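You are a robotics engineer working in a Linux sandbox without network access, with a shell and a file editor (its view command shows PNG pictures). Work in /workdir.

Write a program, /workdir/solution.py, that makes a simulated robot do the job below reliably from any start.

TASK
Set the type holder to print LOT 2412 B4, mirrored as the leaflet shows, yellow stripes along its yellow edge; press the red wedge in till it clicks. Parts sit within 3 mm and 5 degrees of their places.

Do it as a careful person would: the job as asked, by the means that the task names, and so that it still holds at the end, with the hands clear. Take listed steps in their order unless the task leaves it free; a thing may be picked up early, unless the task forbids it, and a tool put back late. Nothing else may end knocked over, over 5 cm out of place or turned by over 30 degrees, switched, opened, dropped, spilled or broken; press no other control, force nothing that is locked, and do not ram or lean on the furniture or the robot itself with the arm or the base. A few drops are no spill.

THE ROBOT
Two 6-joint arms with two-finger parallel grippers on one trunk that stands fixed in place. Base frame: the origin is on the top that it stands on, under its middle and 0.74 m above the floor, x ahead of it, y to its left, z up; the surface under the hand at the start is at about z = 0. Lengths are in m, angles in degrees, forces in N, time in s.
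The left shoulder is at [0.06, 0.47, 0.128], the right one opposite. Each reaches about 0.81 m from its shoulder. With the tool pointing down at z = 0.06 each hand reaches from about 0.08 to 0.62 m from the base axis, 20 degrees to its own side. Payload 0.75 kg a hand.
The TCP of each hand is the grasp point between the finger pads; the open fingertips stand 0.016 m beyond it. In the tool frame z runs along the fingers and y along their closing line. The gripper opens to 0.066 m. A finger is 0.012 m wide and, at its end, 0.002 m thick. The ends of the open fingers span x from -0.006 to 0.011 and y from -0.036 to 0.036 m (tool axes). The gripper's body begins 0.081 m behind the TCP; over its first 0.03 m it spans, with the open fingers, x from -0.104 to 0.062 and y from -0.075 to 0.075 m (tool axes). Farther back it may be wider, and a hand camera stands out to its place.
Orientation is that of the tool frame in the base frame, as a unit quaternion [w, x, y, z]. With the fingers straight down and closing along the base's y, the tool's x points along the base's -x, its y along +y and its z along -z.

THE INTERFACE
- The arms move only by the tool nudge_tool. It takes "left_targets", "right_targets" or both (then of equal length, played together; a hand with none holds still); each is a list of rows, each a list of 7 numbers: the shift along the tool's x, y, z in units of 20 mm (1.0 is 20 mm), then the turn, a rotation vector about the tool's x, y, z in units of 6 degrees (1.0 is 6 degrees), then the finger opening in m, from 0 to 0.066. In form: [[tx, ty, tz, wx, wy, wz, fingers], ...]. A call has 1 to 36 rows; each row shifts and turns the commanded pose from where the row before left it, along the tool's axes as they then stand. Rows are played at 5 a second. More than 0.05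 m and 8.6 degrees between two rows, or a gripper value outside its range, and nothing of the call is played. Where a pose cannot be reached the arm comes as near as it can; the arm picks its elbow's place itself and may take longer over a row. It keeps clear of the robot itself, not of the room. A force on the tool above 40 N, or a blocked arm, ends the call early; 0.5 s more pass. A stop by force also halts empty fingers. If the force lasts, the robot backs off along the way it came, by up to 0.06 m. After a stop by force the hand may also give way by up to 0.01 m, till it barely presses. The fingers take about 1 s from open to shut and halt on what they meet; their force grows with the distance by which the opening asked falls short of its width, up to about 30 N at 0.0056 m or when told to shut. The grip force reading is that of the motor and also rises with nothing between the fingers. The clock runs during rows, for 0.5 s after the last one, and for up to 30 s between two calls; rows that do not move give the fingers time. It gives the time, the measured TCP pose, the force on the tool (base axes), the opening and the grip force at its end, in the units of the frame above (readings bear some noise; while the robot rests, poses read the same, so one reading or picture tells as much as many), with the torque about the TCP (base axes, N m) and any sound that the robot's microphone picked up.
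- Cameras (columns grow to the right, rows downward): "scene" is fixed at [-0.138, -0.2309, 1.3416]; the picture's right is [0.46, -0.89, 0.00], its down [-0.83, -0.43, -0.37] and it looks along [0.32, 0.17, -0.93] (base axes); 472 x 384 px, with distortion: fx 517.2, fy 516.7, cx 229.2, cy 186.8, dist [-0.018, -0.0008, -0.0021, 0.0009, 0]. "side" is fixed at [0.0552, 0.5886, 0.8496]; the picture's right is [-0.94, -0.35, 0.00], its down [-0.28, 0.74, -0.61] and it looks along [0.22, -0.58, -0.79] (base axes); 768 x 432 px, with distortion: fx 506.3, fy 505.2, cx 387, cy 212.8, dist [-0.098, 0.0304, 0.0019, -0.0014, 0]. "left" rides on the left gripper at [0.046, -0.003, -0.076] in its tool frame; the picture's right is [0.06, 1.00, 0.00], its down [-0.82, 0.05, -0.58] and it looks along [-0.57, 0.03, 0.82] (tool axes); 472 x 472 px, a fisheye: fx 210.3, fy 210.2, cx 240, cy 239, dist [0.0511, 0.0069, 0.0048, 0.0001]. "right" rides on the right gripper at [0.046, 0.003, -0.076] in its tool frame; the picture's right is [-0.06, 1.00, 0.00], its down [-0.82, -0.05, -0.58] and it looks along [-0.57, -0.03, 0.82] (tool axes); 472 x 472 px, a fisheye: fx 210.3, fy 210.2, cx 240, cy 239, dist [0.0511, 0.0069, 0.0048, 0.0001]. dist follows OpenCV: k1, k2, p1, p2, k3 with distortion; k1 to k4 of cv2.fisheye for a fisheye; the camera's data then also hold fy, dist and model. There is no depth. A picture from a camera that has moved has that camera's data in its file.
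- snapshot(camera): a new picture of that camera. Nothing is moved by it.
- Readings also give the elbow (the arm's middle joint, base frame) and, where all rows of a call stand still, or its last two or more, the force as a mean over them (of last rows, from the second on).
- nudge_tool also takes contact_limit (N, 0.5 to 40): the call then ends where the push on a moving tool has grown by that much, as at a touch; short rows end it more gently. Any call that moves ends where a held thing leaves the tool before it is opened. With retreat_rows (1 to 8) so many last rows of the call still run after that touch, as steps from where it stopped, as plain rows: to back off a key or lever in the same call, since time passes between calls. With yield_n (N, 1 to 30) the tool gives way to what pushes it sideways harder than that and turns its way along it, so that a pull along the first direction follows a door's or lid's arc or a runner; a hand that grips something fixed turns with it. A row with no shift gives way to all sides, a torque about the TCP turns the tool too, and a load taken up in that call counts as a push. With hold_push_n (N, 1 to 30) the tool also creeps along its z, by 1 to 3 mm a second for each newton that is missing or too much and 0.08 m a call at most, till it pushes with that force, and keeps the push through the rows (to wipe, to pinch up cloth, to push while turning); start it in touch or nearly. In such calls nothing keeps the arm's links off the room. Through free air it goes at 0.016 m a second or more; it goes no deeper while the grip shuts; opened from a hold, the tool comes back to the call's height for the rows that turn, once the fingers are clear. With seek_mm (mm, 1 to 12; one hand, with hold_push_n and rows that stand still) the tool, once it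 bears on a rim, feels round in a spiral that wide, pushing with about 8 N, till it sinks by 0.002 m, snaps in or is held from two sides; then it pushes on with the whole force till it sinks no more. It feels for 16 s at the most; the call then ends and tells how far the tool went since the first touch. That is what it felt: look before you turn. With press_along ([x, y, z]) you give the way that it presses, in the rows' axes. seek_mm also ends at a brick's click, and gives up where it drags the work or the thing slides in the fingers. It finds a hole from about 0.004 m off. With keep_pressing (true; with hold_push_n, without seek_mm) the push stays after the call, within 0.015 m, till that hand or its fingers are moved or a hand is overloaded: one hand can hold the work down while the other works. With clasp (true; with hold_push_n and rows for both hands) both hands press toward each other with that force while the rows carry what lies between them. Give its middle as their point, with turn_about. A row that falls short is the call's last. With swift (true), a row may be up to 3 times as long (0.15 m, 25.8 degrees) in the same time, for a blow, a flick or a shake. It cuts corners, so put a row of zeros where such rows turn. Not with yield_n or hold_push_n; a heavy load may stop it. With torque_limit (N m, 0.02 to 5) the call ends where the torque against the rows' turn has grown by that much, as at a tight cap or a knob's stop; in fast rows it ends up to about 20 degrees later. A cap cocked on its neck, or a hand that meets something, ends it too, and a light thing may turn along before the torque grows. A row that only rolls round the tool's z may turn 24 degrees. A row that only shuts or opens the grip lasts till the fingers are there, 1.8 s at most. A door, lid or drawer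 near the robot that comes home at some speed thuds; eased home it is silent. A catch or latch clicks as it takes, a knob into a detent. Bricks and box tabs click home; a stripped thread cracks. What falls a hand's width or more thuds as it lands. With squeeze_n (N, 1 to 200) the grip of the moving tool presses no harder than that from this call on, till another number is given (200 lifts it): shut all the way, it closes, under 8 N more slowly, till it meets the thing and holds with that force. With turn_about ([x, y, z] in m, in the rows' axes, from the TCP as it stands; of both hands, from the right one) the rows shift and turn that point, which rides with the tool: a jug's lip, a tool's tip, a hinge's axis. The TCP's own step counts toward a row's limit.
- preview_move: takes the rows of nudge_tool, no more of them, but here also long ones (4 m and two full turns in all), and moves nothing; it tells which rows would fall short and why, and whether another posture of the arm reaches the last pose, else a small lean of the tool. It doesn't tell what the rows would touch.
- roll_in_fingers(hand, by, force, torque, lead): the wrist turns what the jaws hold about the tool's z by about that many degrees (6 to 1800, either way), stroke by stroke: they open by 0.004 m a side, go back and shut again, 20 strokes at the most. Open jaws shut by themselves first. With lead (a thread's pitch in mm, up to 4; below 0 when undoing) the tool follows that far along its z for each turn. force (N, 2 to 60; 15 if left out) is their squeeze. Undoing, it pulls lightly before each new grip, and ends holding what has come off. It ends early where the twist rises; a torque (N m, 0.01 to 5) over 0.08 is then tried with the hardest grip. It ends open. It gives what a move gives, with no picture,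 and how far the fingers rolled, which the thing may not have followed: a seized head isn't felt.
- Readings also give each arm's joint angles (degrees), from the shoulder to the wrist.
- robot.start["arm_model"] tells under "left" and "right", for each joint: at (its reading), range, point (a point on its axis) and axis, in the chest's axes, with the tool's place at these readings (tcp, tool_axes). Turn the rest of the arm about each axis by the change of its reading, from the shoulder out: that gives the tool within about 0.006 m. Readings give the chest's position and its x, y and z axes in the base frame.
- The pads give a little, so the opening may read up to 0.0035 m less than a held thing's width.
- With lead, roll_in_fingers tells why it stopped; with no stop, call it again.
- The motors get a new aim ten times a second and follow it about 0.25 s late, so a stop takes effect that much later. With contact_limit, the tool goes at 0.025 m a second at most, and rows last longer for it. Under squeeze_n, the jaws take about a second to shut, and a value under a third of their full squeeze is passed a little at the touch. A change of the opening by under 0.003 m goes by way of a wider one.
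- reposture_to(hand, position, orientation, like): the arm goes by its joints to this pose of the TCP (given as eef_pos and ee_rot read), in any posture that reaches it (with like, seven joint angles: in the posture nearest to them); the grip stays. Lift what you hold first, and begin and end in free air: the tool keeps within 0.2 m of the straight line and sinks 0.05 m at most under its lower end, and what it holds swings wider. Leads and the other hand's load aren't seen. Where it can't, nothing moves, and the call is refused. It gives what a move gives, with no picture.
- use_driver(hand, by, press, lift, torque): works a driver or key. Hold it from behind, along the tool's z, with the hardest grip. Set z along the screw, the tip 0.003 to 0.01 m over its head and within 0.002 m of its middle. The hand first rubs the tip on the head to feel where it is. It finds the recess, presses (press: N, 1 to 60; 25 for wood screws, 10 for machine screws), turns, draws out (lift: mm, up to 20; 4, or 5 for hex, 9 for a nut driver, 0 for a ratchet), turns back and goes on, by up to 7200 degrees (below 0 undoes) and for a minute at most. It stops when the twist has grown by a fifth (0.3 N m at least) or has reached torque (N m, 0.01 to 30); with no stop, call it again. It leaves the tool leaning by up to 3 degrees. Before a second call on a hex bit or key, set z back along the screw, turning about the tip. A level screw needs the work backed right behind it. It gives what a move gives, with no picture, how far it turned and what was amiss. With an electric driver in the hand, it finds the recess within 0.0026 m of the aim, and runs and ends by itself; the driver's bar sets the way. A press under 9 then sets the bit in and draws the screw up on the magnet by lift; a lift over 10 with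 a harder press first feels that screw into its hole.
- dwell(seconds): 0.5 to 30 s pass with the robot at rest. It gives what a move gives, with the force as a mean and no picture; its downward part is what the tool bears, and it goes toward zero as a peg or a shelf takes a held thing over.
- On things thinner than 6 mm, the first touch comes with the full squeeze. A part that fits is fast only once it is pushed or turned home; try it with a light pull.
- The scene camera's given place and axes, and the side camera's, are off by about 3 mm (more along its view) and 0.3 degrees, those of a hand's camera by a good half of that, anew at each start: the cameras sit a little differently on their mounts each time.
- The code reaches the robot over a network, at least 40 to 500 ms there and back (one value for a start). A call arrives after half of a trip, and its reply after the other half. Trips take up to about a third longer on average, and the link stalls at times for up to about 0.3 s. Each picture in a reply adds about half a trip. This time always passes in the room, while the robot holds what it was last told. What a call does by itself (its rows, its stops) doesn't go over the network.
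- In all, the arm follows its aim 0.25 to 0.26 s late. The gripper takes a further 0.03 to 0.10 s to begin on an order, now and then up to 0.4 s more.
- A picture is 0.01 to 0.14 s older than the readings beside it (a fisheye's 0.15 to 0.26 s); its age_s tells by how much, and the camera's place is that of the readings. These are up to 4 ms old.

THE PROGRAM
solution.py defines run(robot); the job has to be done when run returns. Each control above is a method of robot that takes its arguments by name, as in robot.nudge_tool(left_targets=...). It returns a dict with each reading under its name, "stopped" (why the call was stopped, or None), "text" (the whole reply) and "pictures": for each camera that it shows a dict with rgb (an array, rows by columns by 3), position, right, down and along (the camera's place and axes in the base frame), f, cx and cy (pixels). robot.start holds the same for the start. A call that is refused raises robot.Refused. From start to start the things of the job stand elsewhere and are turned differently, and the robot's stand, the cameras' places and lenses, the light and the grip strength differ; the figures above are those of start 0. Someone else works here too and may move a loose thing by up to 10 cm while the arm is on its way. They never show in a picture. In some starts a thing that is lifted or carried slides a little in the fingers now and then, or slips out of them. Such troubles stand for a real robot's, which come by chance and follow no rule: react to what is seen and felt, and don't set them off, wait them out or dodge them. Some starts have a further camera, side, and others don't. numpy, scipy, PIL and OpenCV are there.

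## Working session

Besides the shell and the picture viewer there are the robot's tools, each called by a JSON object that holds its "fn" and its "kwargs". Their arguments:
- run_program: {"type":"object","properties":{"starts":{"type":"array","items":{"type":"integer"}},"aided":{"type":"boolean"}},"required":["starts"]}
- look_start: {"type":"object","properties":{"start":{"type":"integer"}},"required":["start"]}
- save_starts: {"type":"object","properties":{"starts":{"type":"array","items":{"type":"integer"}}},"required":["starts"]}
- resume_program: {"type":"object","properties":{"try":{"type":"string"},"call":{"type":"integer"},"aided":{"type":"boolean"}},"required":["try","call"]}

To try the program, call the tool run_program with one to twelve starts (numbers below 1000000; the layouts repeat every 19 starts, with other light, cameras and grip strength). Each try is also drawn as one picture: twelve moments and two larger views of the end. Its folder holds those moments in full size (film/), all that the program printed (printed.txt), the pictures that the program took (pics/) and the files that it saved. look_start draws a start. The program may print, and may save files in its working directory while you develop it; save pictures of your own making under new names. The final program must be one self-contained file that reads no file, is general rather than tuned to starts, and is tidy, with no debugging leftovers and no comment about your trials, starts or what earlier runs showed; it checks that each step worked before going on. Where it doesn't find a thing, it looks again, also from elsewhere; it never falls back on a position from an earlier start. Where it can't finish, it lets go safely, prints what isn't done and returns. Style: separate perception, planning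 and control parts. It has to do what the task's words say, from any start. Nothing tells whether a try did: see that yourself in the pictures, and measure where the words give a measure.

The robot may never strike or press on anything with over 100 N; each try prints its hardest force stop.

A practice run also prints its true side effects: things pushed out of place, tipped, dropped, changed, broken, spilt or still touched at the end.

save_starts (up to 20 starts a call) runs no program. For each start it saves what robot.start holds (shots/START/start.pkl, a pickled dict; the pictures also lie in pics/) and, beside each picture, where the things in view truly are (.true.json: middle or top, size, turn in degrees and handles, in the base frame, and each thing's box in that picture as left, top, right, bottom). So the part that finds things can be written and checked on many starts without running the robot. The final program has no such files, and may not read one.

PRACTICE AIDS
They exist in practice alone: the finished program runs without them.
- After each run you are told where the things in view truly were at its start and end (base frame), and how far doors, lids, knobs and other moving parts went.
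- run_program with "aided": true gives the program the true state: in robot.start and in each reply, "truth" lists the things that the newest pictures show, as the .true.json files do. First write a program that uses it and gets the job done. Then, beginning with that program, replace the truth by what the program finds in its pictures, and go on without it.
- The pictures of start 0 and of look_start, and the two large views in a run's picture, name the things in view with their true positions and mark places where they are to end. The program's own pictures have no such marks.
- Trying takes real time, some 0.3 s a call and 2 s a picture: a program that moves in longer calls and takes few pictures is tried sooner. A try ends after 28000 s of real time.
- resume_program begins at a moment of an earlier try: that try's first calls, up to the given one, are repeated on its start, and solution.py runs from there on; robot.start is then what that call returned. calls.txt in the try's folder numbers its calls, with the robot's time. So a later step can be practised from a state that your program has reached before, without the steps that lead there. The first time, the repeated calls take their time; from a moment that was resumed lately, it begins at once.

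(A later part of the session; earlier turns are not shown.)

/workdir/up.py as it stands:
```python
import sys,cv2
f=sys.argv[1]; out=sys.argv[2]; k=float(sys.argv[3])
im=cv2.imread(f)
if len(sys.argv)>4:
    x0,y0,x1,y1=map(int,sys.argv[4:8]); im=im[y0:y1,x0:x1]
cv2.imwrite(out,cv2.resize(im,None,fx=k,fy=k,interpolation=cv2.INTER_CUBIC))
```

View /workdir/v/a.png

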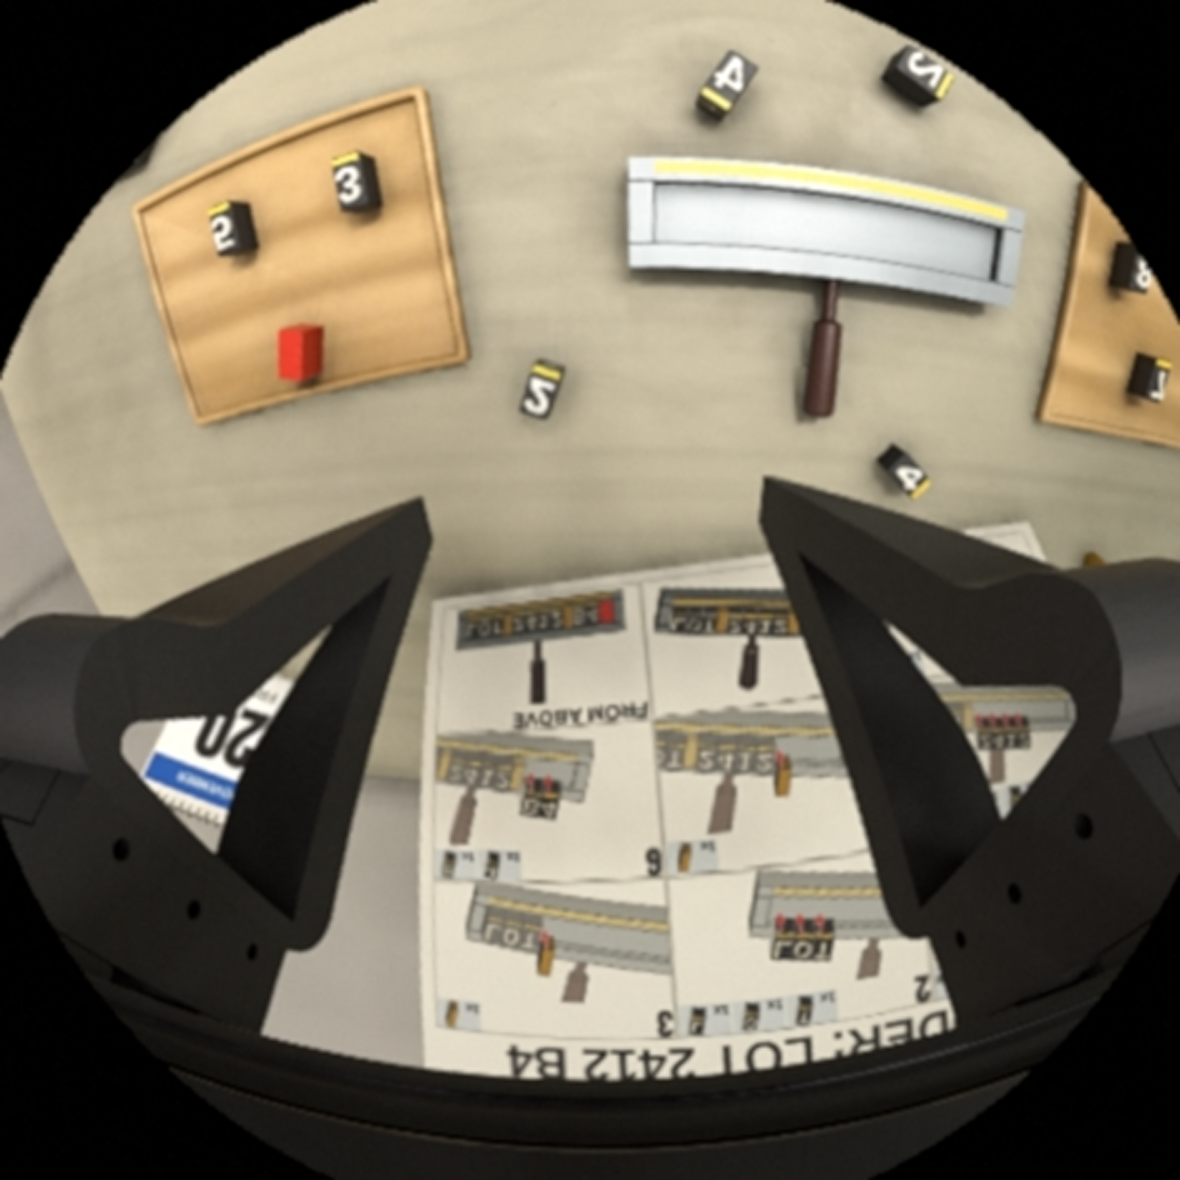

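View /workdir/v/b.png

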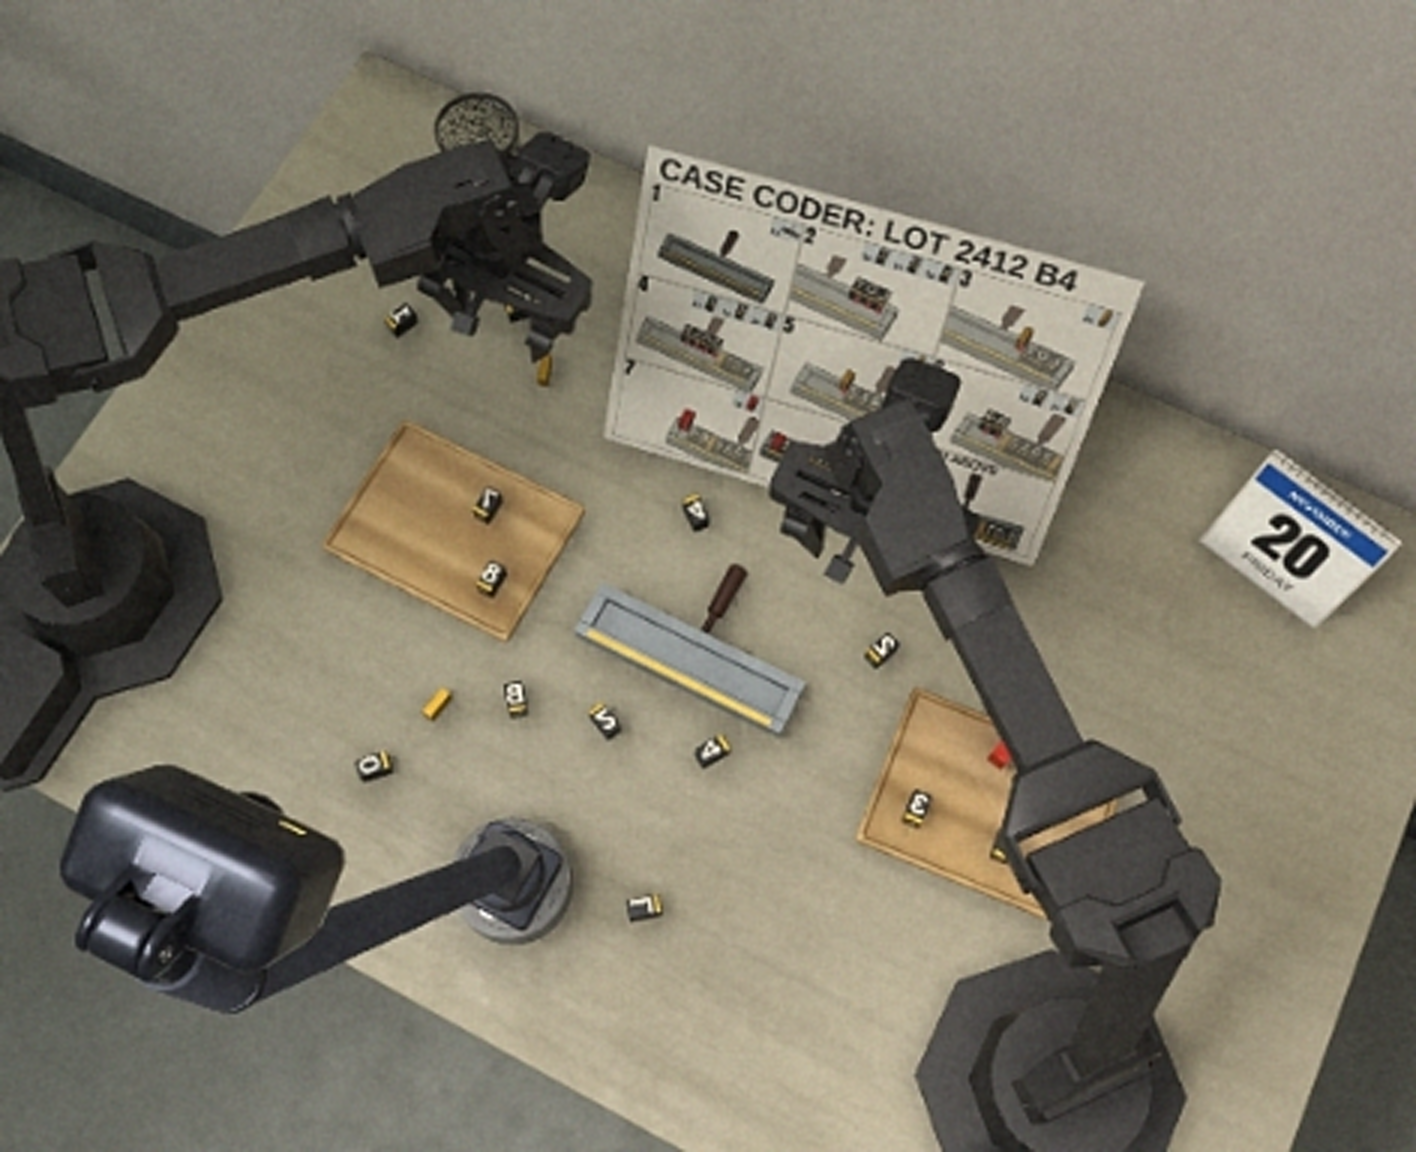

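View /workdir/v/c.png

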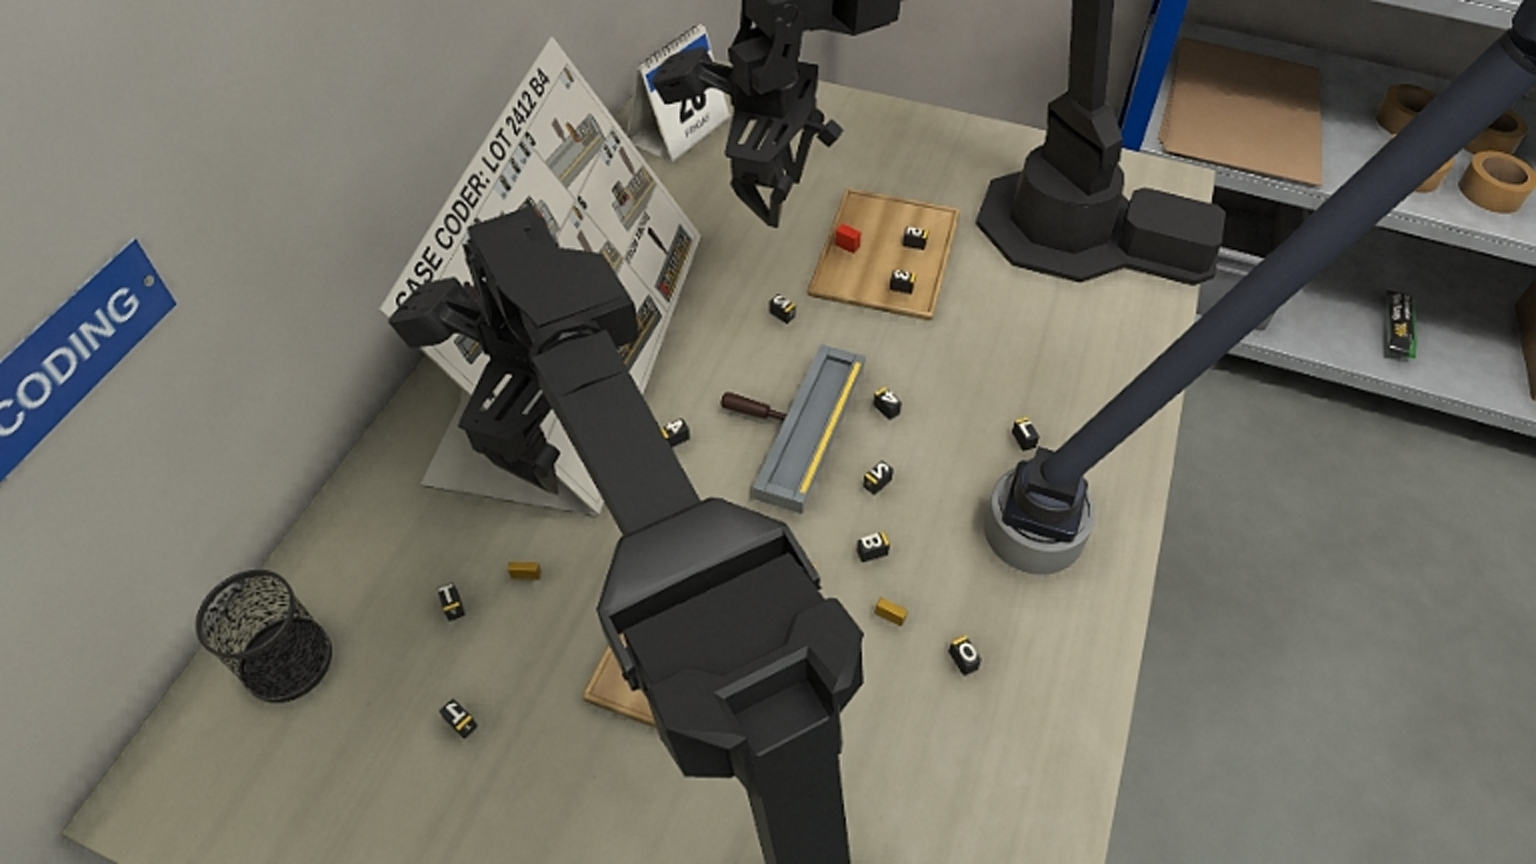

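```bash
cd /workdir; cat > mont.py <<'E'
import cv2,numpy as np
ims=[]
for s in range(19):
    im=cv2.imread(f'shots/{s}/pics/000_scene.png')
    print(s,im.shape)
    c=np.zeros((400,520,3),np.uint8)
    k=min(400/im.shape[0],520/im.shape[1])
    r=cv2.resize(im,None,fx=k,fy=k); c[:r.shape[0],:r.shape[1]]=r
    cv2.putText(c,str(s),(5,25),0,0.9,(0,0,255),2); ims.append(c)
ims.append(ims[0]*0)
for j,(a,b) in enumerate([(0,12),(12,20)]):
    sub=ims[a:b]
    cv2.imwrite(f'v/m{j}.png',np.vstack([np.hstack(sub[i:i+4]) for i in range(0,len(sub),4)]))
E
python3 mont.py; python3 - <<'E'
import json,glob
for s in range(19):
    T={}
    for f in glob.glob(f'/workdir/shots/{s}/pics/*.true.json'):
        for t in json.load(open(f))['things']:
            T[(t['name'],tuple(t['centre']))]=t
    print(s,'; '.join(f"{t['name'].replace('figure ','').replace('letter ','').replace(' type','')} {t['centre'][0]:.3f},{t['centre'][1]:.3f},{t['centre'][2]:.3f} {t['yaw']:.0f}{' TILT' if t['tilt'] else ''}" for t in T.values()))
E
```

```text
0 (384, 472, 3)
1 (384, 472, 3)
2 (384, 472, 3)
3 (384, 472, 3)
4 (384, 472, 3)
5 (384, 472, 3)
6 (384, 472, 3)
7 (384, 472, 3)
8 (384, 472, 3)
9 (384, 472, 3)
10 (384, 472, 3)
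11 (384, 472, 3)
12 (384, 472, 3)
13 (384, 472, 3)
14 (384, 472, 3)
15 (384, 472, 3)
16 (384, 472, 3)
17 (384, 472, 3)
18 (384, 472, 3)
0 type holder 0.285,-0.040,0.011 -90; l 0.034,-0.108,0.011 39; o 0.032,0.159,0.011 46; t 0.493,0.275,0.011 -134; brass space 0.107,0.139,0.009 82; two 0.335,-0.190,0.011 -111; four 0.182,-0.097,0.011 58; one 0.426,0.372,0.011 -110; two 0.162,0.000,0.011 155; brass space 0.445,0.220,0.009 109; b 0.143,0.080,0.011 -50; four 0.378,0.021,0.011 142; lock wedge 0.300,-0.325,0.018 -104; seven 0.293,0.195,0.016 -90; type case 0.262,0.215,0.005 -90; eight 0.231,0.155,0.016 -90
1 type holder 0.346,0.077,0.011 98; l 0.380,-0.178,0.011 156; o 0.245,0.494,0.011 -166; t 0.407,0.384,0.011 -139; brass space 0.208,0.155,0.009 -88; two 0.128,-0.023,0.011 -101; four 0.338,-0.383,0.011 121; one 0.050,0.241,0.011 138; two 0.011,-0.090,0.011 -131; brass space 0.283,0.244,0.014 70; b 0.170,0.047,0.011 -13; four 0.410,-0.070,0.011 73; lock wedge 0.046,-0.278,0.013 67; three 0.231,-0.135,0.016 -90; type case 0.262,-0.195,0.005 -90; five 0.231,-0.215,0.016 -90
2 type holder 0.256,-0.063,0.011 -6; l 0.257,-0.172,0.011 68; o 0.175,0.205,0.011 -5; t 0.112,-0.035,0.011 -82; brass space 0.109,0.290,0.009 -169; two 0.305,-0.470,0.011 -93; four 0.324,-0.266,0.016 161; one 0.315,0.049,0.011 148; two 0.429,-0.299,0.011 -108; brass space 0.202,0.119,0.009 -129; b 0.477,0.233,0.011 -34; four 0.079,-0.228,0.011 -75; lock wedge 0.419,-0.159,0.013 -68; eight 0.281,0.105,0.016 -90; seven 0.343,0.145,0.016 -90; type case 0.312,0.165,0.005 -90
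3 type holder 0.377,0.019,0.011 90; l 0.171,-0.050,0.011 171; o 0.276,0.051,0.011 99; t 0.481,0.269,0.011 136; brass space 0.441,0.375,0.009 -110; two 0.480,-0.092,0.011 113; four 0.433,-0.359,0.011 87; one 0.377,0.451,0.011 43; two 0.299,-0.442,0.011 115; brass space 0.218,0.084,0.009 176; b 0.107,0.302,0.011 -66; four 0.169,-0.125,0.011 37; lock wedge 0.433,-0.313,0.013 179; three 0.281,-0.185,0.016 -90; type case 0.312,-0.245,0.005 -90; five 0.281,-0.265,0.016 -90
4 type holder 0.327,0.011,0.011 -90; l 0.317,-0.417,0.011 166; o 0.433,0.298,0.011 148; t 0.215,0.114,0.011 -115; brass space 0.143,0.004,0.009 -85; two 0.187,0.041,0.011 -84; four 0.415,-0.125,0.011 -144; one 0.221,0.408,0.011 30; two 0.440,-0.335,0.011 78; brass space 0.418,0.148,0.009 94; b 0.431,0.071,0.011 -78; four 0.463,-0.197,0.011 162; lock wedge 0.198,-0.353,0.013 -152; three 0.281,-0.185,0.016 -90; type case 0.312,-0.245,0.005 -90; eight 0.281,0.205,0.016 -90
5 type holder 0.330,0.008,0.011 -177; l 0.087,-0.114,0.011 -138; o 0.305,0.104,0.011 82; t 0.201,0.315,0.008 38 TILT; brass space 0.107,0.212,0.009 60; two 0.397,-0.277,0.016 179; four 0.386,-0.437,0.011 166; one 0.447,0.223,0.011 -39; two 0.323,-0.358,0.011 -133; brass space 0.196,0.105,0.009 21; b 0.134,0.060,0.011 12; four 0.401,-0.361,0.011 145; lock wedge 0.134,-0.306,0.013 -175; five 0.327,-0.224,0.016 -93; type case 0.359,-0.205,0.005 -93; three 0.331,-0.144,0.016 -93
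6 type holder 0.318,-0.057,0.011 -103; l 0.194,-0.412,0.011 -23; o 0.137,0.027,0.011 103; t 0.401,0.359,0.011 114; brass space 0.418,0.315,0.009 -144; two 0.136,-0.050,0.011 37; four 0.183,-0.094,0.011 -158; one 0.119,0.325,0.011 -174; two 0.369,-0.209,0.011 -161; brass space 0.121,0.117,0.009 140; b 0.412,0.130,0.011 -72; four 0.159,-0.324,0.011 -176; lock wedge 0.278,-0.373,0.018 -47; seven 0.293,0.195,0.016 -90; eight 0.231,0.155,0.016 -90; type case 0.262,0.215,0.005 -90
7 type holder 0.335,-0.022,0.011 -93; l 0.279,-0.328,0.016 99; o 0.192,0.214,0.011 130; t 0.301,0.421,0.011 -121; brass space 0.205,-0.038,0.009 -146; two 0.399,-0.273,0.008 -7 TILT; four 0.191,-0.425,0.011 121; one 0.159,0.115,0.011 -67; two 0.541,-0.298,0.011 -74; brass space 0.462,0.329,0.009 92; b 0.132,0.311,0.011 -62; four 0.446,0.028,0.011 -142; lock wedge 0.430,-0.109,0.013 170; eight 0.281,0.205,0.016 -90; three 0.262,-0.193,0.016 -86; seven 0.343,0.245,0.016 -90
8 type holder 0.335,-0.090,0.011 -90; l 0.459,-0.462,0.011 -160; o 0.164,0.310,0.011 61; t 0.428,0.044,0.011 -116; brass space 0.239,-0.027,0.009 -69; two 0.168,-0.007,0.011 45; four 0.203,-0.100,0.011 -5; one 0.529,0.192,0.011 38; two 0.135,-0.280,0.011 54; brass space 0.147,0.057,0.009 -16; b 0.134,0.144,0.011 98; four 0.432,-0.086,0.011 -44; lock wedge 0.206,-0.161,0.013 -134; eight 0.281,0.105,0.016 -90; seven 0.343,0.145,0.016 -90; type case 0.312,0.165,0.005 -90
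9 type holder 0.194,-0.021,0.011 -152; l 0.391,-0.104,0.011 -104; o 0.289,0.218,0.016 -54; t 0.236,0.410,0.011 -156; brass space 0.120,0.264,0.009 -81; two 0.395,0.013,0.011 -134; four 0.195,-0.168,0.011 -47; one 0.232,0.307,0.011 172; two 0.310,-0.480,0.011 143; brass space 0.190,0.232,0.009 -15; b 0.393,0.341,0.011 32; four 0.117,-0.334,0.011 120; lock wedge 0.351,-0.353,0.013 23; leaflet 0.553,-0.145,0.133 -86; eight 0.310,0.147,0.016 -90; seven 0.372,0.187,0.016 -90
10 type holder 0.264,-0.003,0.011 -7; l 0.450,0.098,0.011 75; o 0.172,0.229,0.011 -113; t 0.069,0.312,0.011 -74; brass space 0.527,0.197,0.009 -35; two 0.455,-0.001,0.011 -174; four 0.412,-0.377,0.011 104; one 0.370,0.293,0.016 -19; two 0.412,-0.072,0.011 -53; brass space 0.195,0.290,0.009 -16; b 0.278,0.113,0.011 6; four 0.394,0.103,0.011 -60; lock wedge 0.427,-0.170,0.013 -177; three 0.281,-0.185,0.016 -90; type case 0.312,-0.245,0.005 -90; five 0.281,-0.265,0.016 -90
11 type holder 0.334,0.060,0.011 -90; l 0.392,-0.077,0.011 94; o 0.234,-0.016,0.011 36; t 0.407,0.265,0.011 -174; brass space 0.125,0.118,0.009 -105; two 0.280,-0.337,0.011 112; four 0.422,-0.161,0.011 -67; one 0.272,0.297,0.016 -23; two 0.128,-0.077,0.011 157; brass space 0.252,0.451,0.009 -155; b 0.170,0.149,0.011 146; four 0.190,0.022,0.011 17; lock wedge 0.357,-0.386,0.013 163; three 0.281,-0.135,0.016 -90; type case 0.312,-0.195,0.005 -90; five 0.281,-0.215,0.016 -90
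12 type holder 0.342,0.068,0.011 -57; l 0.183,-0.319,0.011 -68; o 0.485,0.320,0.011 55; t 0.452,0.252,0.011 -8; brass space 0.122,0.155,0.009 -146; two 0.206,-0.098,0.011 10; four 0.188,0.024,0.011 -29; one 0.213,0.487,0.011 -178; two 0.436,-0.218,0.011 85; brass space 0.225,0.333,0.009 -170; b 0.133,0.269,0.011 -127; four 0.474,-0.172,0.011 94; lock wedge 0.103,-0.109,0.013 -4; three 0.281,-0.135,0.016 -90; type case 0.312,-0.195,0.005 -90; five 0.281,-0.215,0.016 -90
13 type holder 0.188,-0.054,0.011 173; l 0.445,-0.231,0.008 -174 TILT; o 0.192,0.084,0.011 173; t 0.190,0.130,0.011 -116; brass space 0.434,-0.130,0.009 7; two 0.230,-0.519,0.011 102; four 0.376,-0.157,0.011 155; one 0.314,0.329,0.011 110; two 0.379,-0.377,0.016 -130; brass space 0.196,0.211,0.009 174; b 0.433,0.143,0.011 107; four 0.360,-0.090,0.011 153; lock wedge 0.187,-0.309,0.013 -50; seven 0.343,0.145,0.016 -90; eight 0.281,0.105,0.016 -90; type case 0.312,0.165,0.005 -90
14 type holder 0.335,0.010,0.011 -90; l 0.184,-0.053,0.011 -22; o 0.418,0.162,0.008 -155 TILT; t 0.088,0.141,0.011 4; brass space 0.231,0.062,0.009 -142; two 0.422,-0.172,0.011 -65; four 0.160,-0.347,0.011 92; one 0.095,0.067,0.011 84; two 0.201,-0.124,0.011 -2; brass space 0.170,0.020,0.009 -119; b 0.241,0.422,0.011 91; four 0.357,-0.190,0.016 -54; lock wedge 0.432,-0.033,0.013 -177; five 0.281,-0.265,0.016 -90; type case 0.312,-0.245,0.005 -90; three 0.281,-0.185,0.016 -90
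15 type holder 0.335,-0.090,0.011 -90; l 0.202,-0.106,0.011 14; o 0.367,0.102,0.016 26; t 0.124,0.305,0.011 113; brass space 0.325,0.313,0.009 128; two 0.460,-0.231,0.011 104; four 0.499,-0.420,0.011 128; one 0.237,-0.004,0.011 -150; two 0.431,-0.127,0.011 -62; brass space 0.512,0.165,0.009 109; b 0.435,0.141,0.011 -169; four 0.436,-0.024,0.011 -73; lock wedge 0.197,-0.426,0.013 -153; eight 0.281,0.105,0.016 -90; seven 0.343,0.145,0.016 -90; type case 0.312,0.165,0.005 -90
16 type holder 0.165,-0.017,0.011 92; l 0.393,0.121,0.011 -99; o 0.197,0.134,0.011 -72; t 0.431,0.274,0.011 -32; brass space 0.344,0.060,0.009 150; two 0.343,-0.031,0.011 -115; four 0.427,-0.226,0.011 117; one 0.169,0.285,0.011 -141; two 0.439,-0.312,0.011 30; brass space 0.109,0.129,0.009 102; b 0.384,0.013,0.011 64; four 0.304,-0.099,0.011 145; lock wedge 0.170,-0.173,0.013 -134; eight 0.281,0.205,0.016 -90; seven 0.343,0.245,0.016 -90; three 0.281,-0.185,0.016 -90
17 type holder 0.226,0.002,0.011 -87; l 0.329,-0.092,0.011 54; o 0.260,0.423,0.011 -119; t 0.032,0.126,0.011 77; brass space 0.347,0.169,0.009 -169; two 0.260,-0.258,0.016 31; four 0.329,0.048,0.011 -14; one 0.363,0.096,0.011 6; two 0.092,-0.343,0.011 -176; brass space 0.099,-0.020,0.009 107; b 0.065,0.181,0.011 148; four 0.425,-0.308,0.011 -140; lock wedge 0.347,-0.199,0.013 -45; three 0.181,-0.185,0.016 -90; seven 0.243,0.245,0.016 -90; leaflet 0.500,0.026,0.133 -88
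18 type holder 0.311,0.022,0.011 -95; l 0.113,-0.076,0.011 97; o 0.163,0.192,0.011 116; t 0.498,0.286,0.011 100; brass space 0.211,-0.003,0.009 12; two 0.145,0.030,0.011 90; four 0.410,-0.365,0.011 -170; one 0.488,0.235,0.011 152; two 0.112,-0.311,0.011 79; brass space 0.088,0.117,0.009 60; b 0.082,0.354,0.011 69; four 0.280,-0.115,0.011 -105; lock wedge 0.084,-0.136,0.013 126; seven 0.289,0.232,0.016 -89; eight 0.228,0.190,0.016 -89; three 0.231,-0.185,0.016 -90
```

View /workdir/v/m0.png

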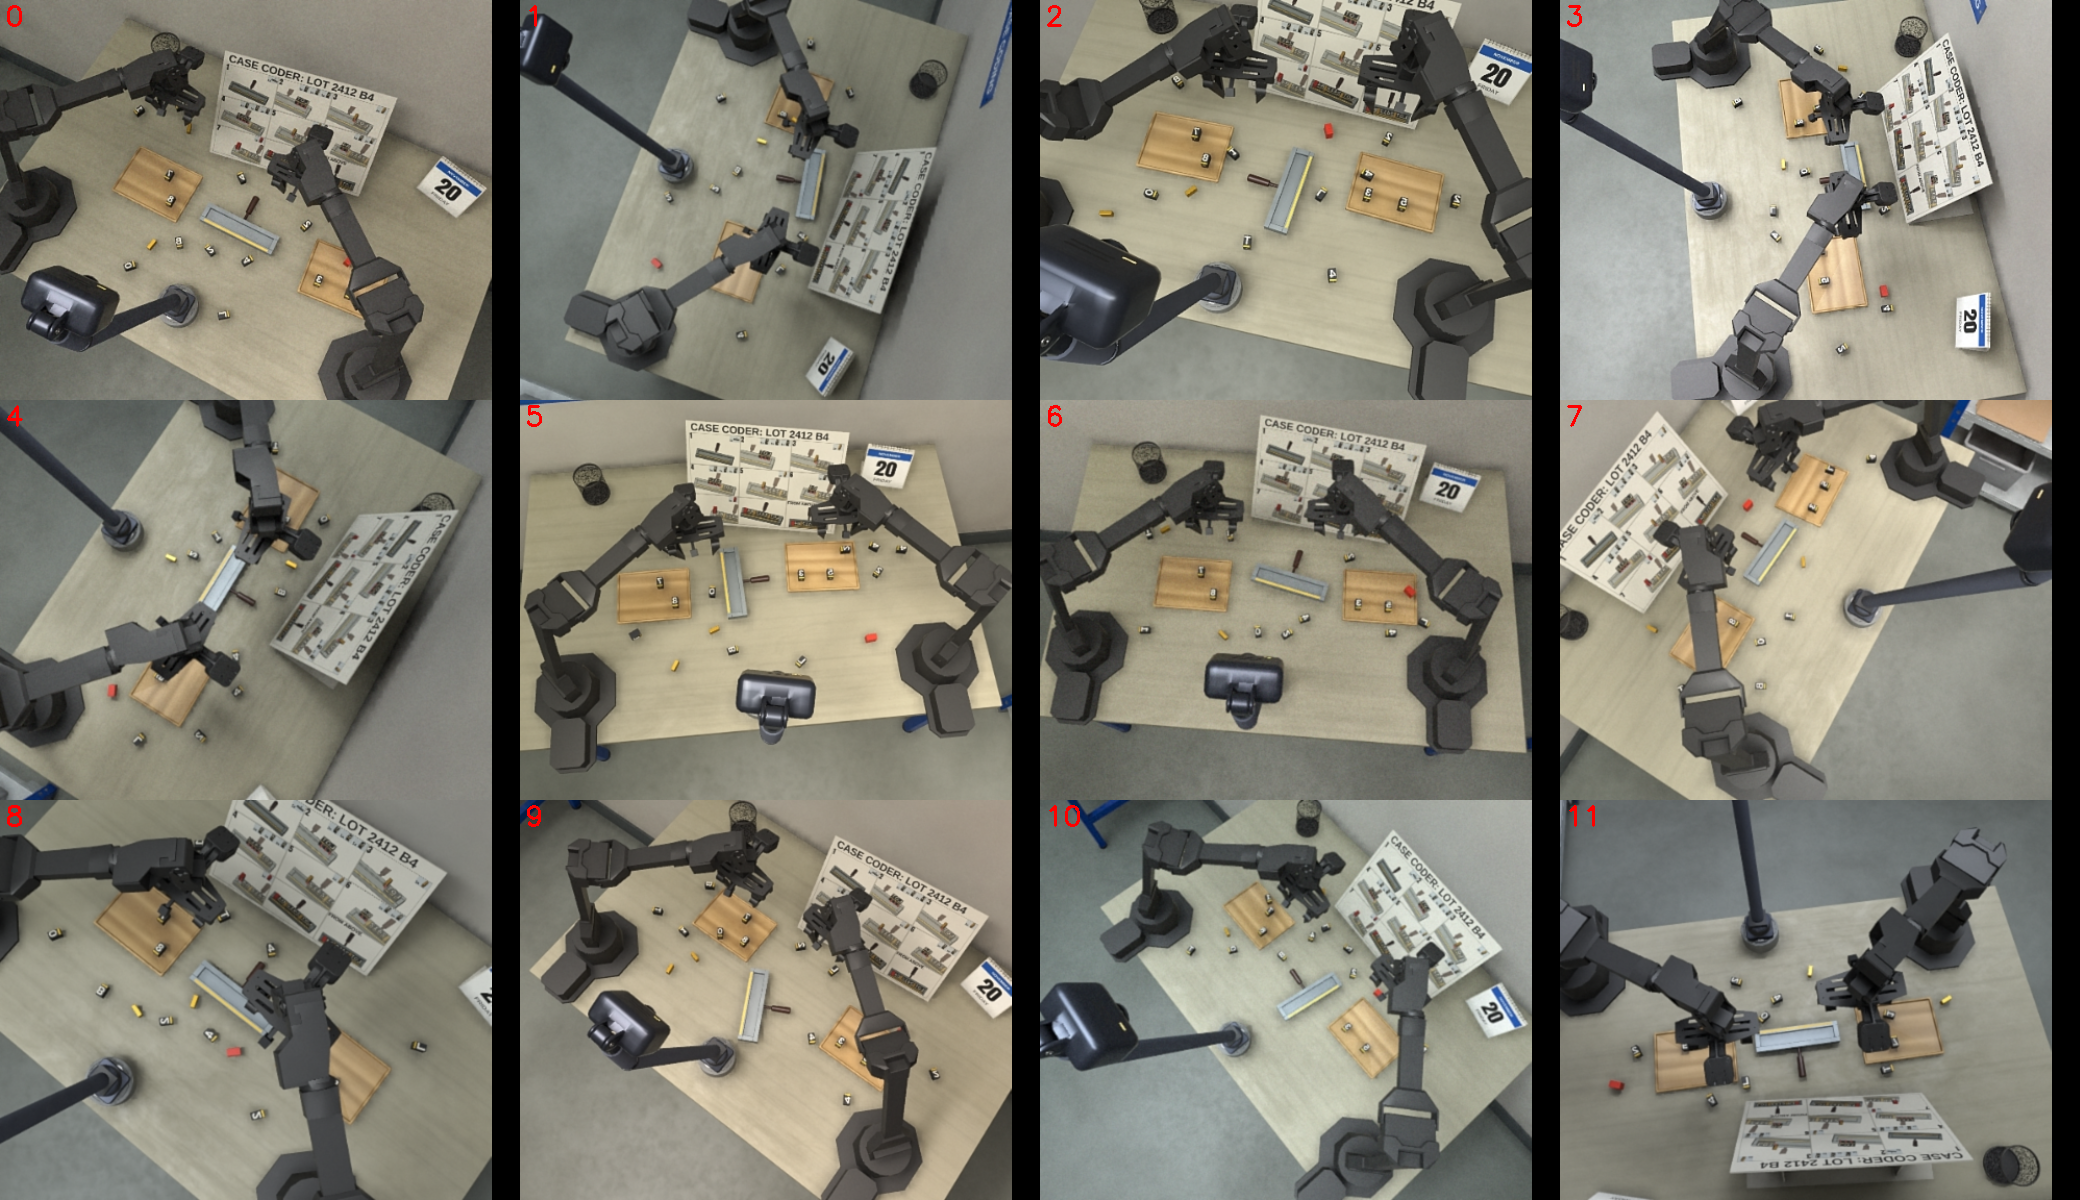

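View /workdir/v/m1.png

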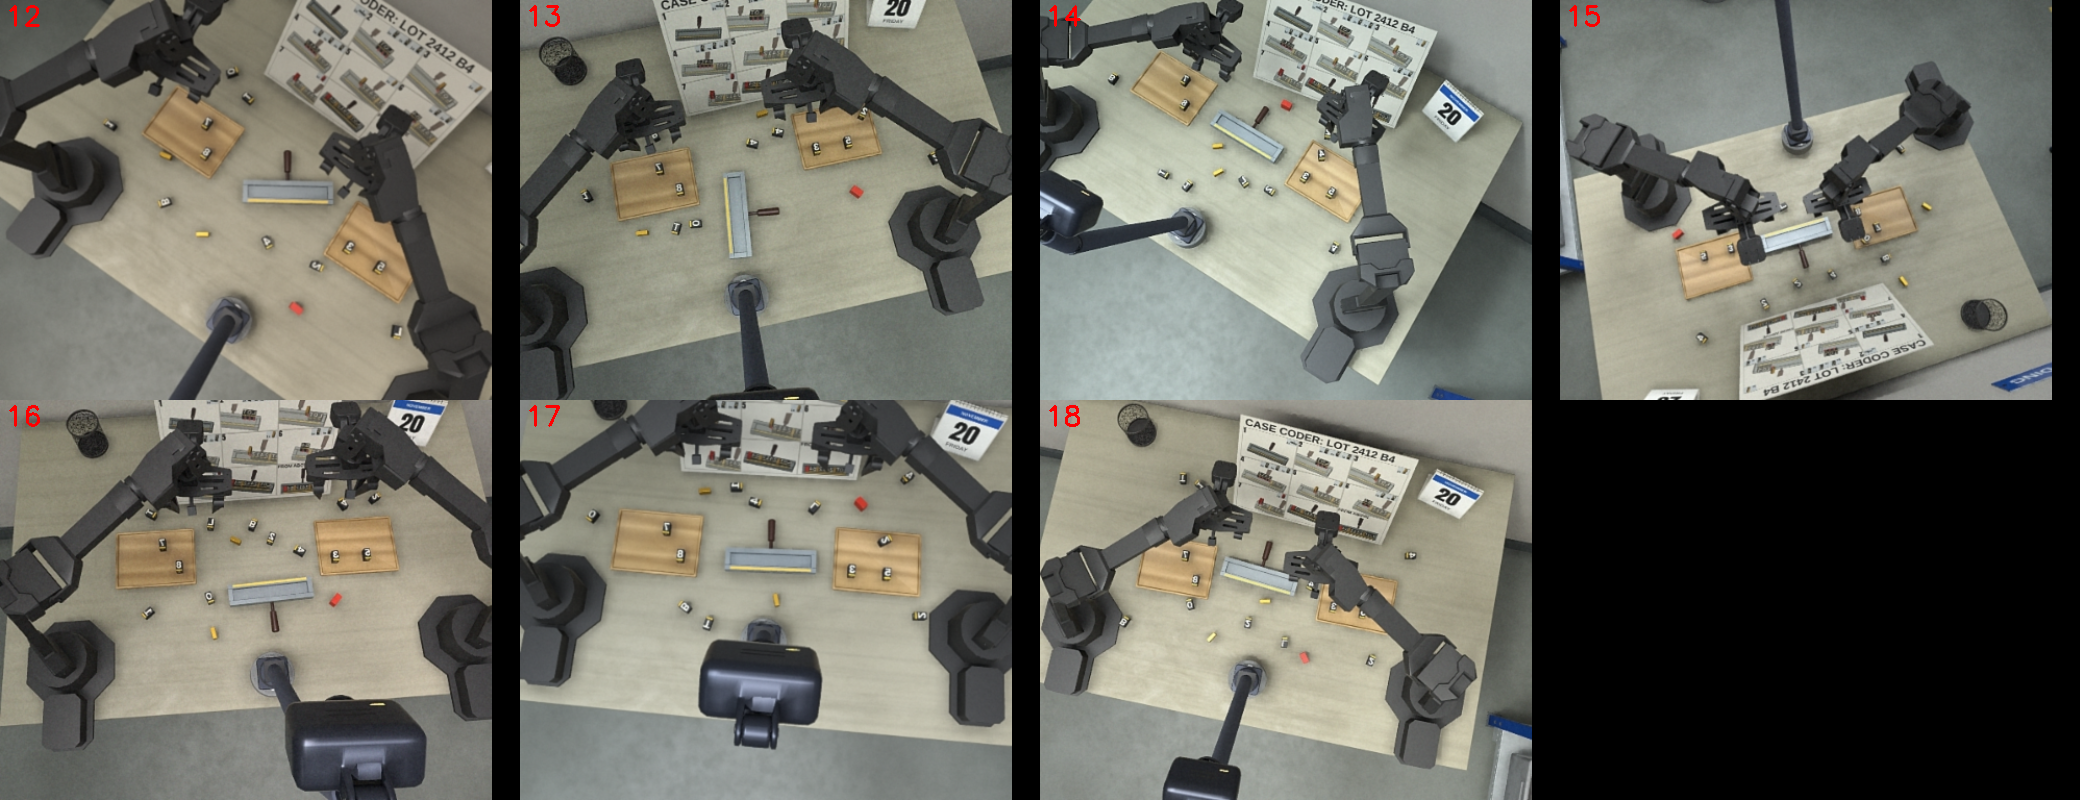

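{"fn": "look_start", "kwargs": {"start": 5}}

```text
t: 0.0
left_eef_pos: [0.3318, 0.1242, 0.2163]
left_ee_rot: [-0.004, 0.001, 1.0, 0.004]
left_ft_force: [-0.1, 0.4, -0.4]
left_ft_torque: [-0.02, -0.01, 0.01]
left_width: 0.0659
left_finger_force: 0.1
left_joint angles: [51.9, 16.6, 0.0, 70.0, 0.0, 94.0, 51.7]
left_elbow: [0.148, 0.3579, 0.3979]
right_eef_pos: [0.3519, -0.2265, 0.2169]
right_ee_rot: [-0.004, -0.001, 1.0, -0.004]
right_ft_force: [0.4, -0.1, -0.3]
right_ft_torque: [0.03, 0.01, -0.01]
right_width: 0.0659
right_finger_force: 0.0
right_joint angles: [39.9, 4.5, 0.0, 86.6, 0.0, 89.6, 39.7]
right_elbow: [0.124, -0.417, 0.422]
chest position: [-0.0001, -0.0001, 0.128]
chest axes: [[1.0, 0.0, 0.0], [0.0, 1.0, 0.0], [0.0, 0.0, 1.0]]
pictures: runs/002_start5/pics/000_scene.png, runs/002_start5/pics/000_right.png, runs/002_start5/pics/000_left.png, runs/002_start5/pics/000_side.png
```

```bash
cd /workdir; python3 - <<'E'
import json,glob
for s in (5,7,13,14,9,17):
    for f in sorted(glob.glob(f'/workdir/shots/{s}/pics/*.true.json')):
        for t in json.load(open(f))['things']:
            if t['tilt'] or t['name']=='leaflet': print(s,f[-16:],t)
E
for s in $(seq 0 18); do ls shots/$s/pics/*side.png 2>/dev/null; done | wc -l
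```

```text
5 0_left.true.json {'name': 'letter t type', 'centre': [0.201, 0.315, 0.008], 'size': [0.016, 0.028, 0.022], 'yaw': 38.0, 'tilt': 90, 'foot_top_z': [0.0, 0.016], 'box': [384, 80, 417, 113]}
5 _right.true.json {'name': 'letter t type', 'centre': [0.201, 0.315, 0.008], 'size': [0.016, 0.028, 0.022], 'yaw': 38.0, 'tilt': 90, 'foot_top_z': [0.0, 0.016]}
5 _scene.true.json {'name': 'letter t type', 'centre': [0.201, 0.315, 0.008], 'size': [0.016, 0.028, 0.022], 'yaw': 38.0, 'tilt': 90, 'foot_top_z': [0.0, 0.016], 'box': [104, 219, 117, 231]}
5 0_side.true.json {'name': 'letter t type', 'centre': [0.201, 0.315, 0.008], 'size': [0.016, 0.028, 0.022], 'yaw': 38.0, 'tilt': 90, 'foot_top_z': [0.0, 0.016]}
7 0_left.true.json {'name': 'figure two type', 'centre': [0.399, -0.273, 0.008], 'size': [0.016, 0.028, 0.022], 'yaw': -7.0, 'tilt': 90, 'foot_top_z': [0.0, 0.016], 'box': [12, 189, 30, 206]}
7 _right.true.json {'name': 'figure two type', 'centre': [0.399, -0.273, 0.008], 'size': [0.016, 0.028, 0.022], 'yaw': -7.0, 'tilt': 90, 'foot_top_z': [0.0, 0.016], 'box': [152, 198, 171, 208]}
7 _scene.true.json {'name': 'figure two type', 'centre': [0.399, -0.273, 0.008], 'size': [0.016, 0.028, 0.022], 'yaw': -7.0, 'tilt': 90, 'foot_top_z': [0.0, 0.016], 'box': [212, 62, 219, 71]}
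7 0_side.true.json {'name': 'figure two type', 'centre': [0.399, -0.273, 0.008], 'size': [0.016, 0.028, 0.022], 'yaw': -7.0, 'tilt': 90, 'foot_top_z': [0.0, 0.016], 'box': [397, 308, 410, 323]}
13 0_left.true.json {'name': 'letter l type', 'centre': [0.445, -0.231, 0.008], 'size': [0.016, 0.028, 0.022], 'yaw': -174.0, 'tilt': 90, 'foot_top_z': [0.0, 0.016], 'box': [44, 202, 62, 216]}
13 _right.true.json {'name': 'letter l type', 'centre': [0.445, -0.231, 0.008], 'size': [0.016, 0.028, 0.022], 'yaw': -174.0, 'tilt': 90, 'foot_top_z': [0.0, 0.016], 'box': [212, 207, 229, 221]}
13 _scene.true.json {'name': 'letter l type', 'centre': [0.445, -0.231, 0.008], 'size': [0.016, 0.028, 0.022], 'yaw': -174.0, 'tilt': 90, 'foot_top_z': [0.0, 0.016], 'box': [264, 100, 275, 104]}
13 0_side.true.json {'name': 'letter l type', 'centre': [0.445, -0.231, 0.008], 'size': [0.016, 0.028, 0.022], 'yaw': -174.0, 'tilt': 90, 'foot_top_z': [0.0, 0.016], 'box': [384, 144, 395, 155]}
14 0_left.true.json {'name': 'letter o type', 'centre': [0.418, 0.162, 0.008], 'size': [0.016, 0.028, 0.022], 'yaw': -155.0, 'tilt': 90, 'foot_top_z': [0.0, 0.016], 'box': [263, 187, 283, 205]}
14 _right.true.json {'name': 'letter o type', 'centre': [0.418, 0.162, 0.008], 'size': [0.016, 0.028, 0.022], 'yaw': -155.0, 'tilt': 90, 'foot_top_z': [0.0, 0.016], 'box': [448, 171, 467, 188]}
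14 _scene.true.json {'name': 'letter o type', 'centre': [0.418, 0.162, 0.008], 'size': [0.016, 0.028, 0.022], 'yaw': -155.0, 'tilt': 90, 'foot_top_z': [0.0, 0.016], 'box': [172, 71, 184, 79]}
14 0_side.true.json {'name': 'letter o type', 'centre': [0.418, 0.162, 0.008], 'size': [0.016, 0.028, 0.022], 'yaw': -155.0, 'tilt': 90, 'foot_top_z': [0.0, 0.016], 'box': [230, 222, 246, 237]}
9 0_left.true.json {'name': 'leaflet', 'centre': [0.553, -0.145, 0.133], 'size': [0.42, 0.193, 0.265], 'yaw': -86.0, 'tilt': 0, 'foot_top_z': [0.0, 0.265], 'box': [45, 202, 214, 386]}
9 _right.true.json {'name': 'leaflet', 'centre': [0.553, -0.145, 0.133], 'size': [0.42, 0.193, 0.265], 'yaw': -86.0, 'tilt': 0, 'foot_top_z': [0.0, 0.265], 'box': [81, 212, 415, 414]}
9 _scene.true.json {'name': 'leaflet', 'centre': [0.553, -0.145, 0.133], 'size': [0.42, 0.193, 0.265], 'yaw': -86.0, 'tilt': 0, 'foot_top_z': [0.0, 0.265], 'box': [266, 34, 450, 194]}
9 0_side.true.json {'name': 'leaflet', 'centre': [0.553, -0.145, 0.133], 'size': [0.42, 0.193, 0.265], 'yaw': -86.0, 'tilt': 0, 'foot_top_z': [0.0, 0.265], 'box': [447, 116, 591, 308]}
17 0_left.true.json {'name': 'leaflet', 'centre': [0.5, 0.026, 0.133], 'size': [0.42, 0.193, 0.265], 'yaw': -88.0, 'tilt': 0, 'foot_top_z': [0.0, 0.265], 'box': [42, 176, 310, 395]}
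17 _right.true.json {'name': 'leaflet', 'centre': [0.5, 0.026, 0.133], 'size': [0.42, 0.193, 0.265], 'yaw': -88.0, 'tilt': 0, 'foot_top_z': [0.0, 0.265], 'box': [207, 168, 463, 434]}
17 _scene.true.json {'name': 'leaflet', 'centre': [0.5, 0.026, 0.133], 'size': [0.42, 0.193, 0.265], 'yaw': -88.0, 'tilt': 0, 'foot_top_z': [0.0, 0.265], 'box': [154, -14, 327, 77]}
17 0_side.true.json {'name': 'leaflet', 'centre': [0.5, 0.026, 0.133], 'size': [0.42, 0.193, 0.265], 'yaw': -88.0, 'tilt': 0, 'foot_top_z': [0.0, 0.265], 'box': [172, 109, 366, 271]}
19
```

View /workdir/runs/002_start5/pics/000_left.png

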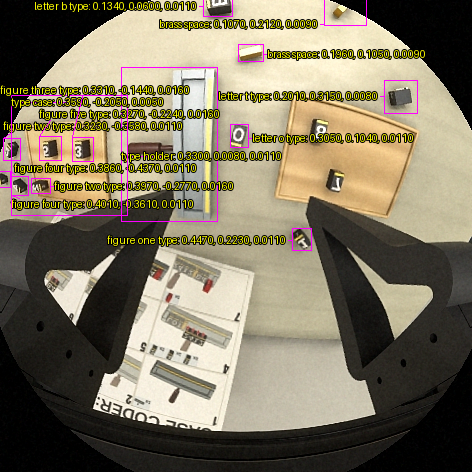

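```bash
cd /workdir; ls runs runs/002_start5; python3 up.py shots/5/pics/000_left.png v/a.png 2.5; python3 - <<'E'
import cv2,numpy as np
ims=[]
for s in range(19):
    im=cv2.imread(f'/workdir/shots/{s}/pics/000_side.png')
    print(s,im.shape)
    c=np.zeros((330,520,3),np.uint8)
    k=min(330/im.shape[0],520/im.shape[1])
    r=cv2.resize(im,None,fx=k,fy=k,interpolation=cv2.INTER_AREA); c[:r.shape[0],:r.shape[1]]=r
    cv2.putText(c,str(s),(5,25),0,0.9,(0,0,255),2); ims.append(c)
ims.append(ims[0]*0)
cv2.imwrite(f'/workdir/v/m0.png',np.vstack([np.hstack(ims[i:i+4]) for i in range(0,20,4)]))
E
```

```text
runs:
002_start5

runs/002_start5:
pics
0 (432, 768, 3)
1 (432, 768, 3)
2 (432, 768, 3)
3 (432, 768, 3)
4 (432, 768, 3)
5 (432, 768, 3)
6 (432, 768, 3)
7 (432, 768, 3)
8 (432, 768, 3)
9 (432, 768, 3)
10 (432, 768, 3)
11 (432, 768, 3)
12 (432, 768, 3)
13 (432, 768, 3)
14 (432, 768, 3)
15 (432, 768, 3)
16 (432, 768, 3)
17 (432, 768, 3)
18 (432, 768, 3)
```

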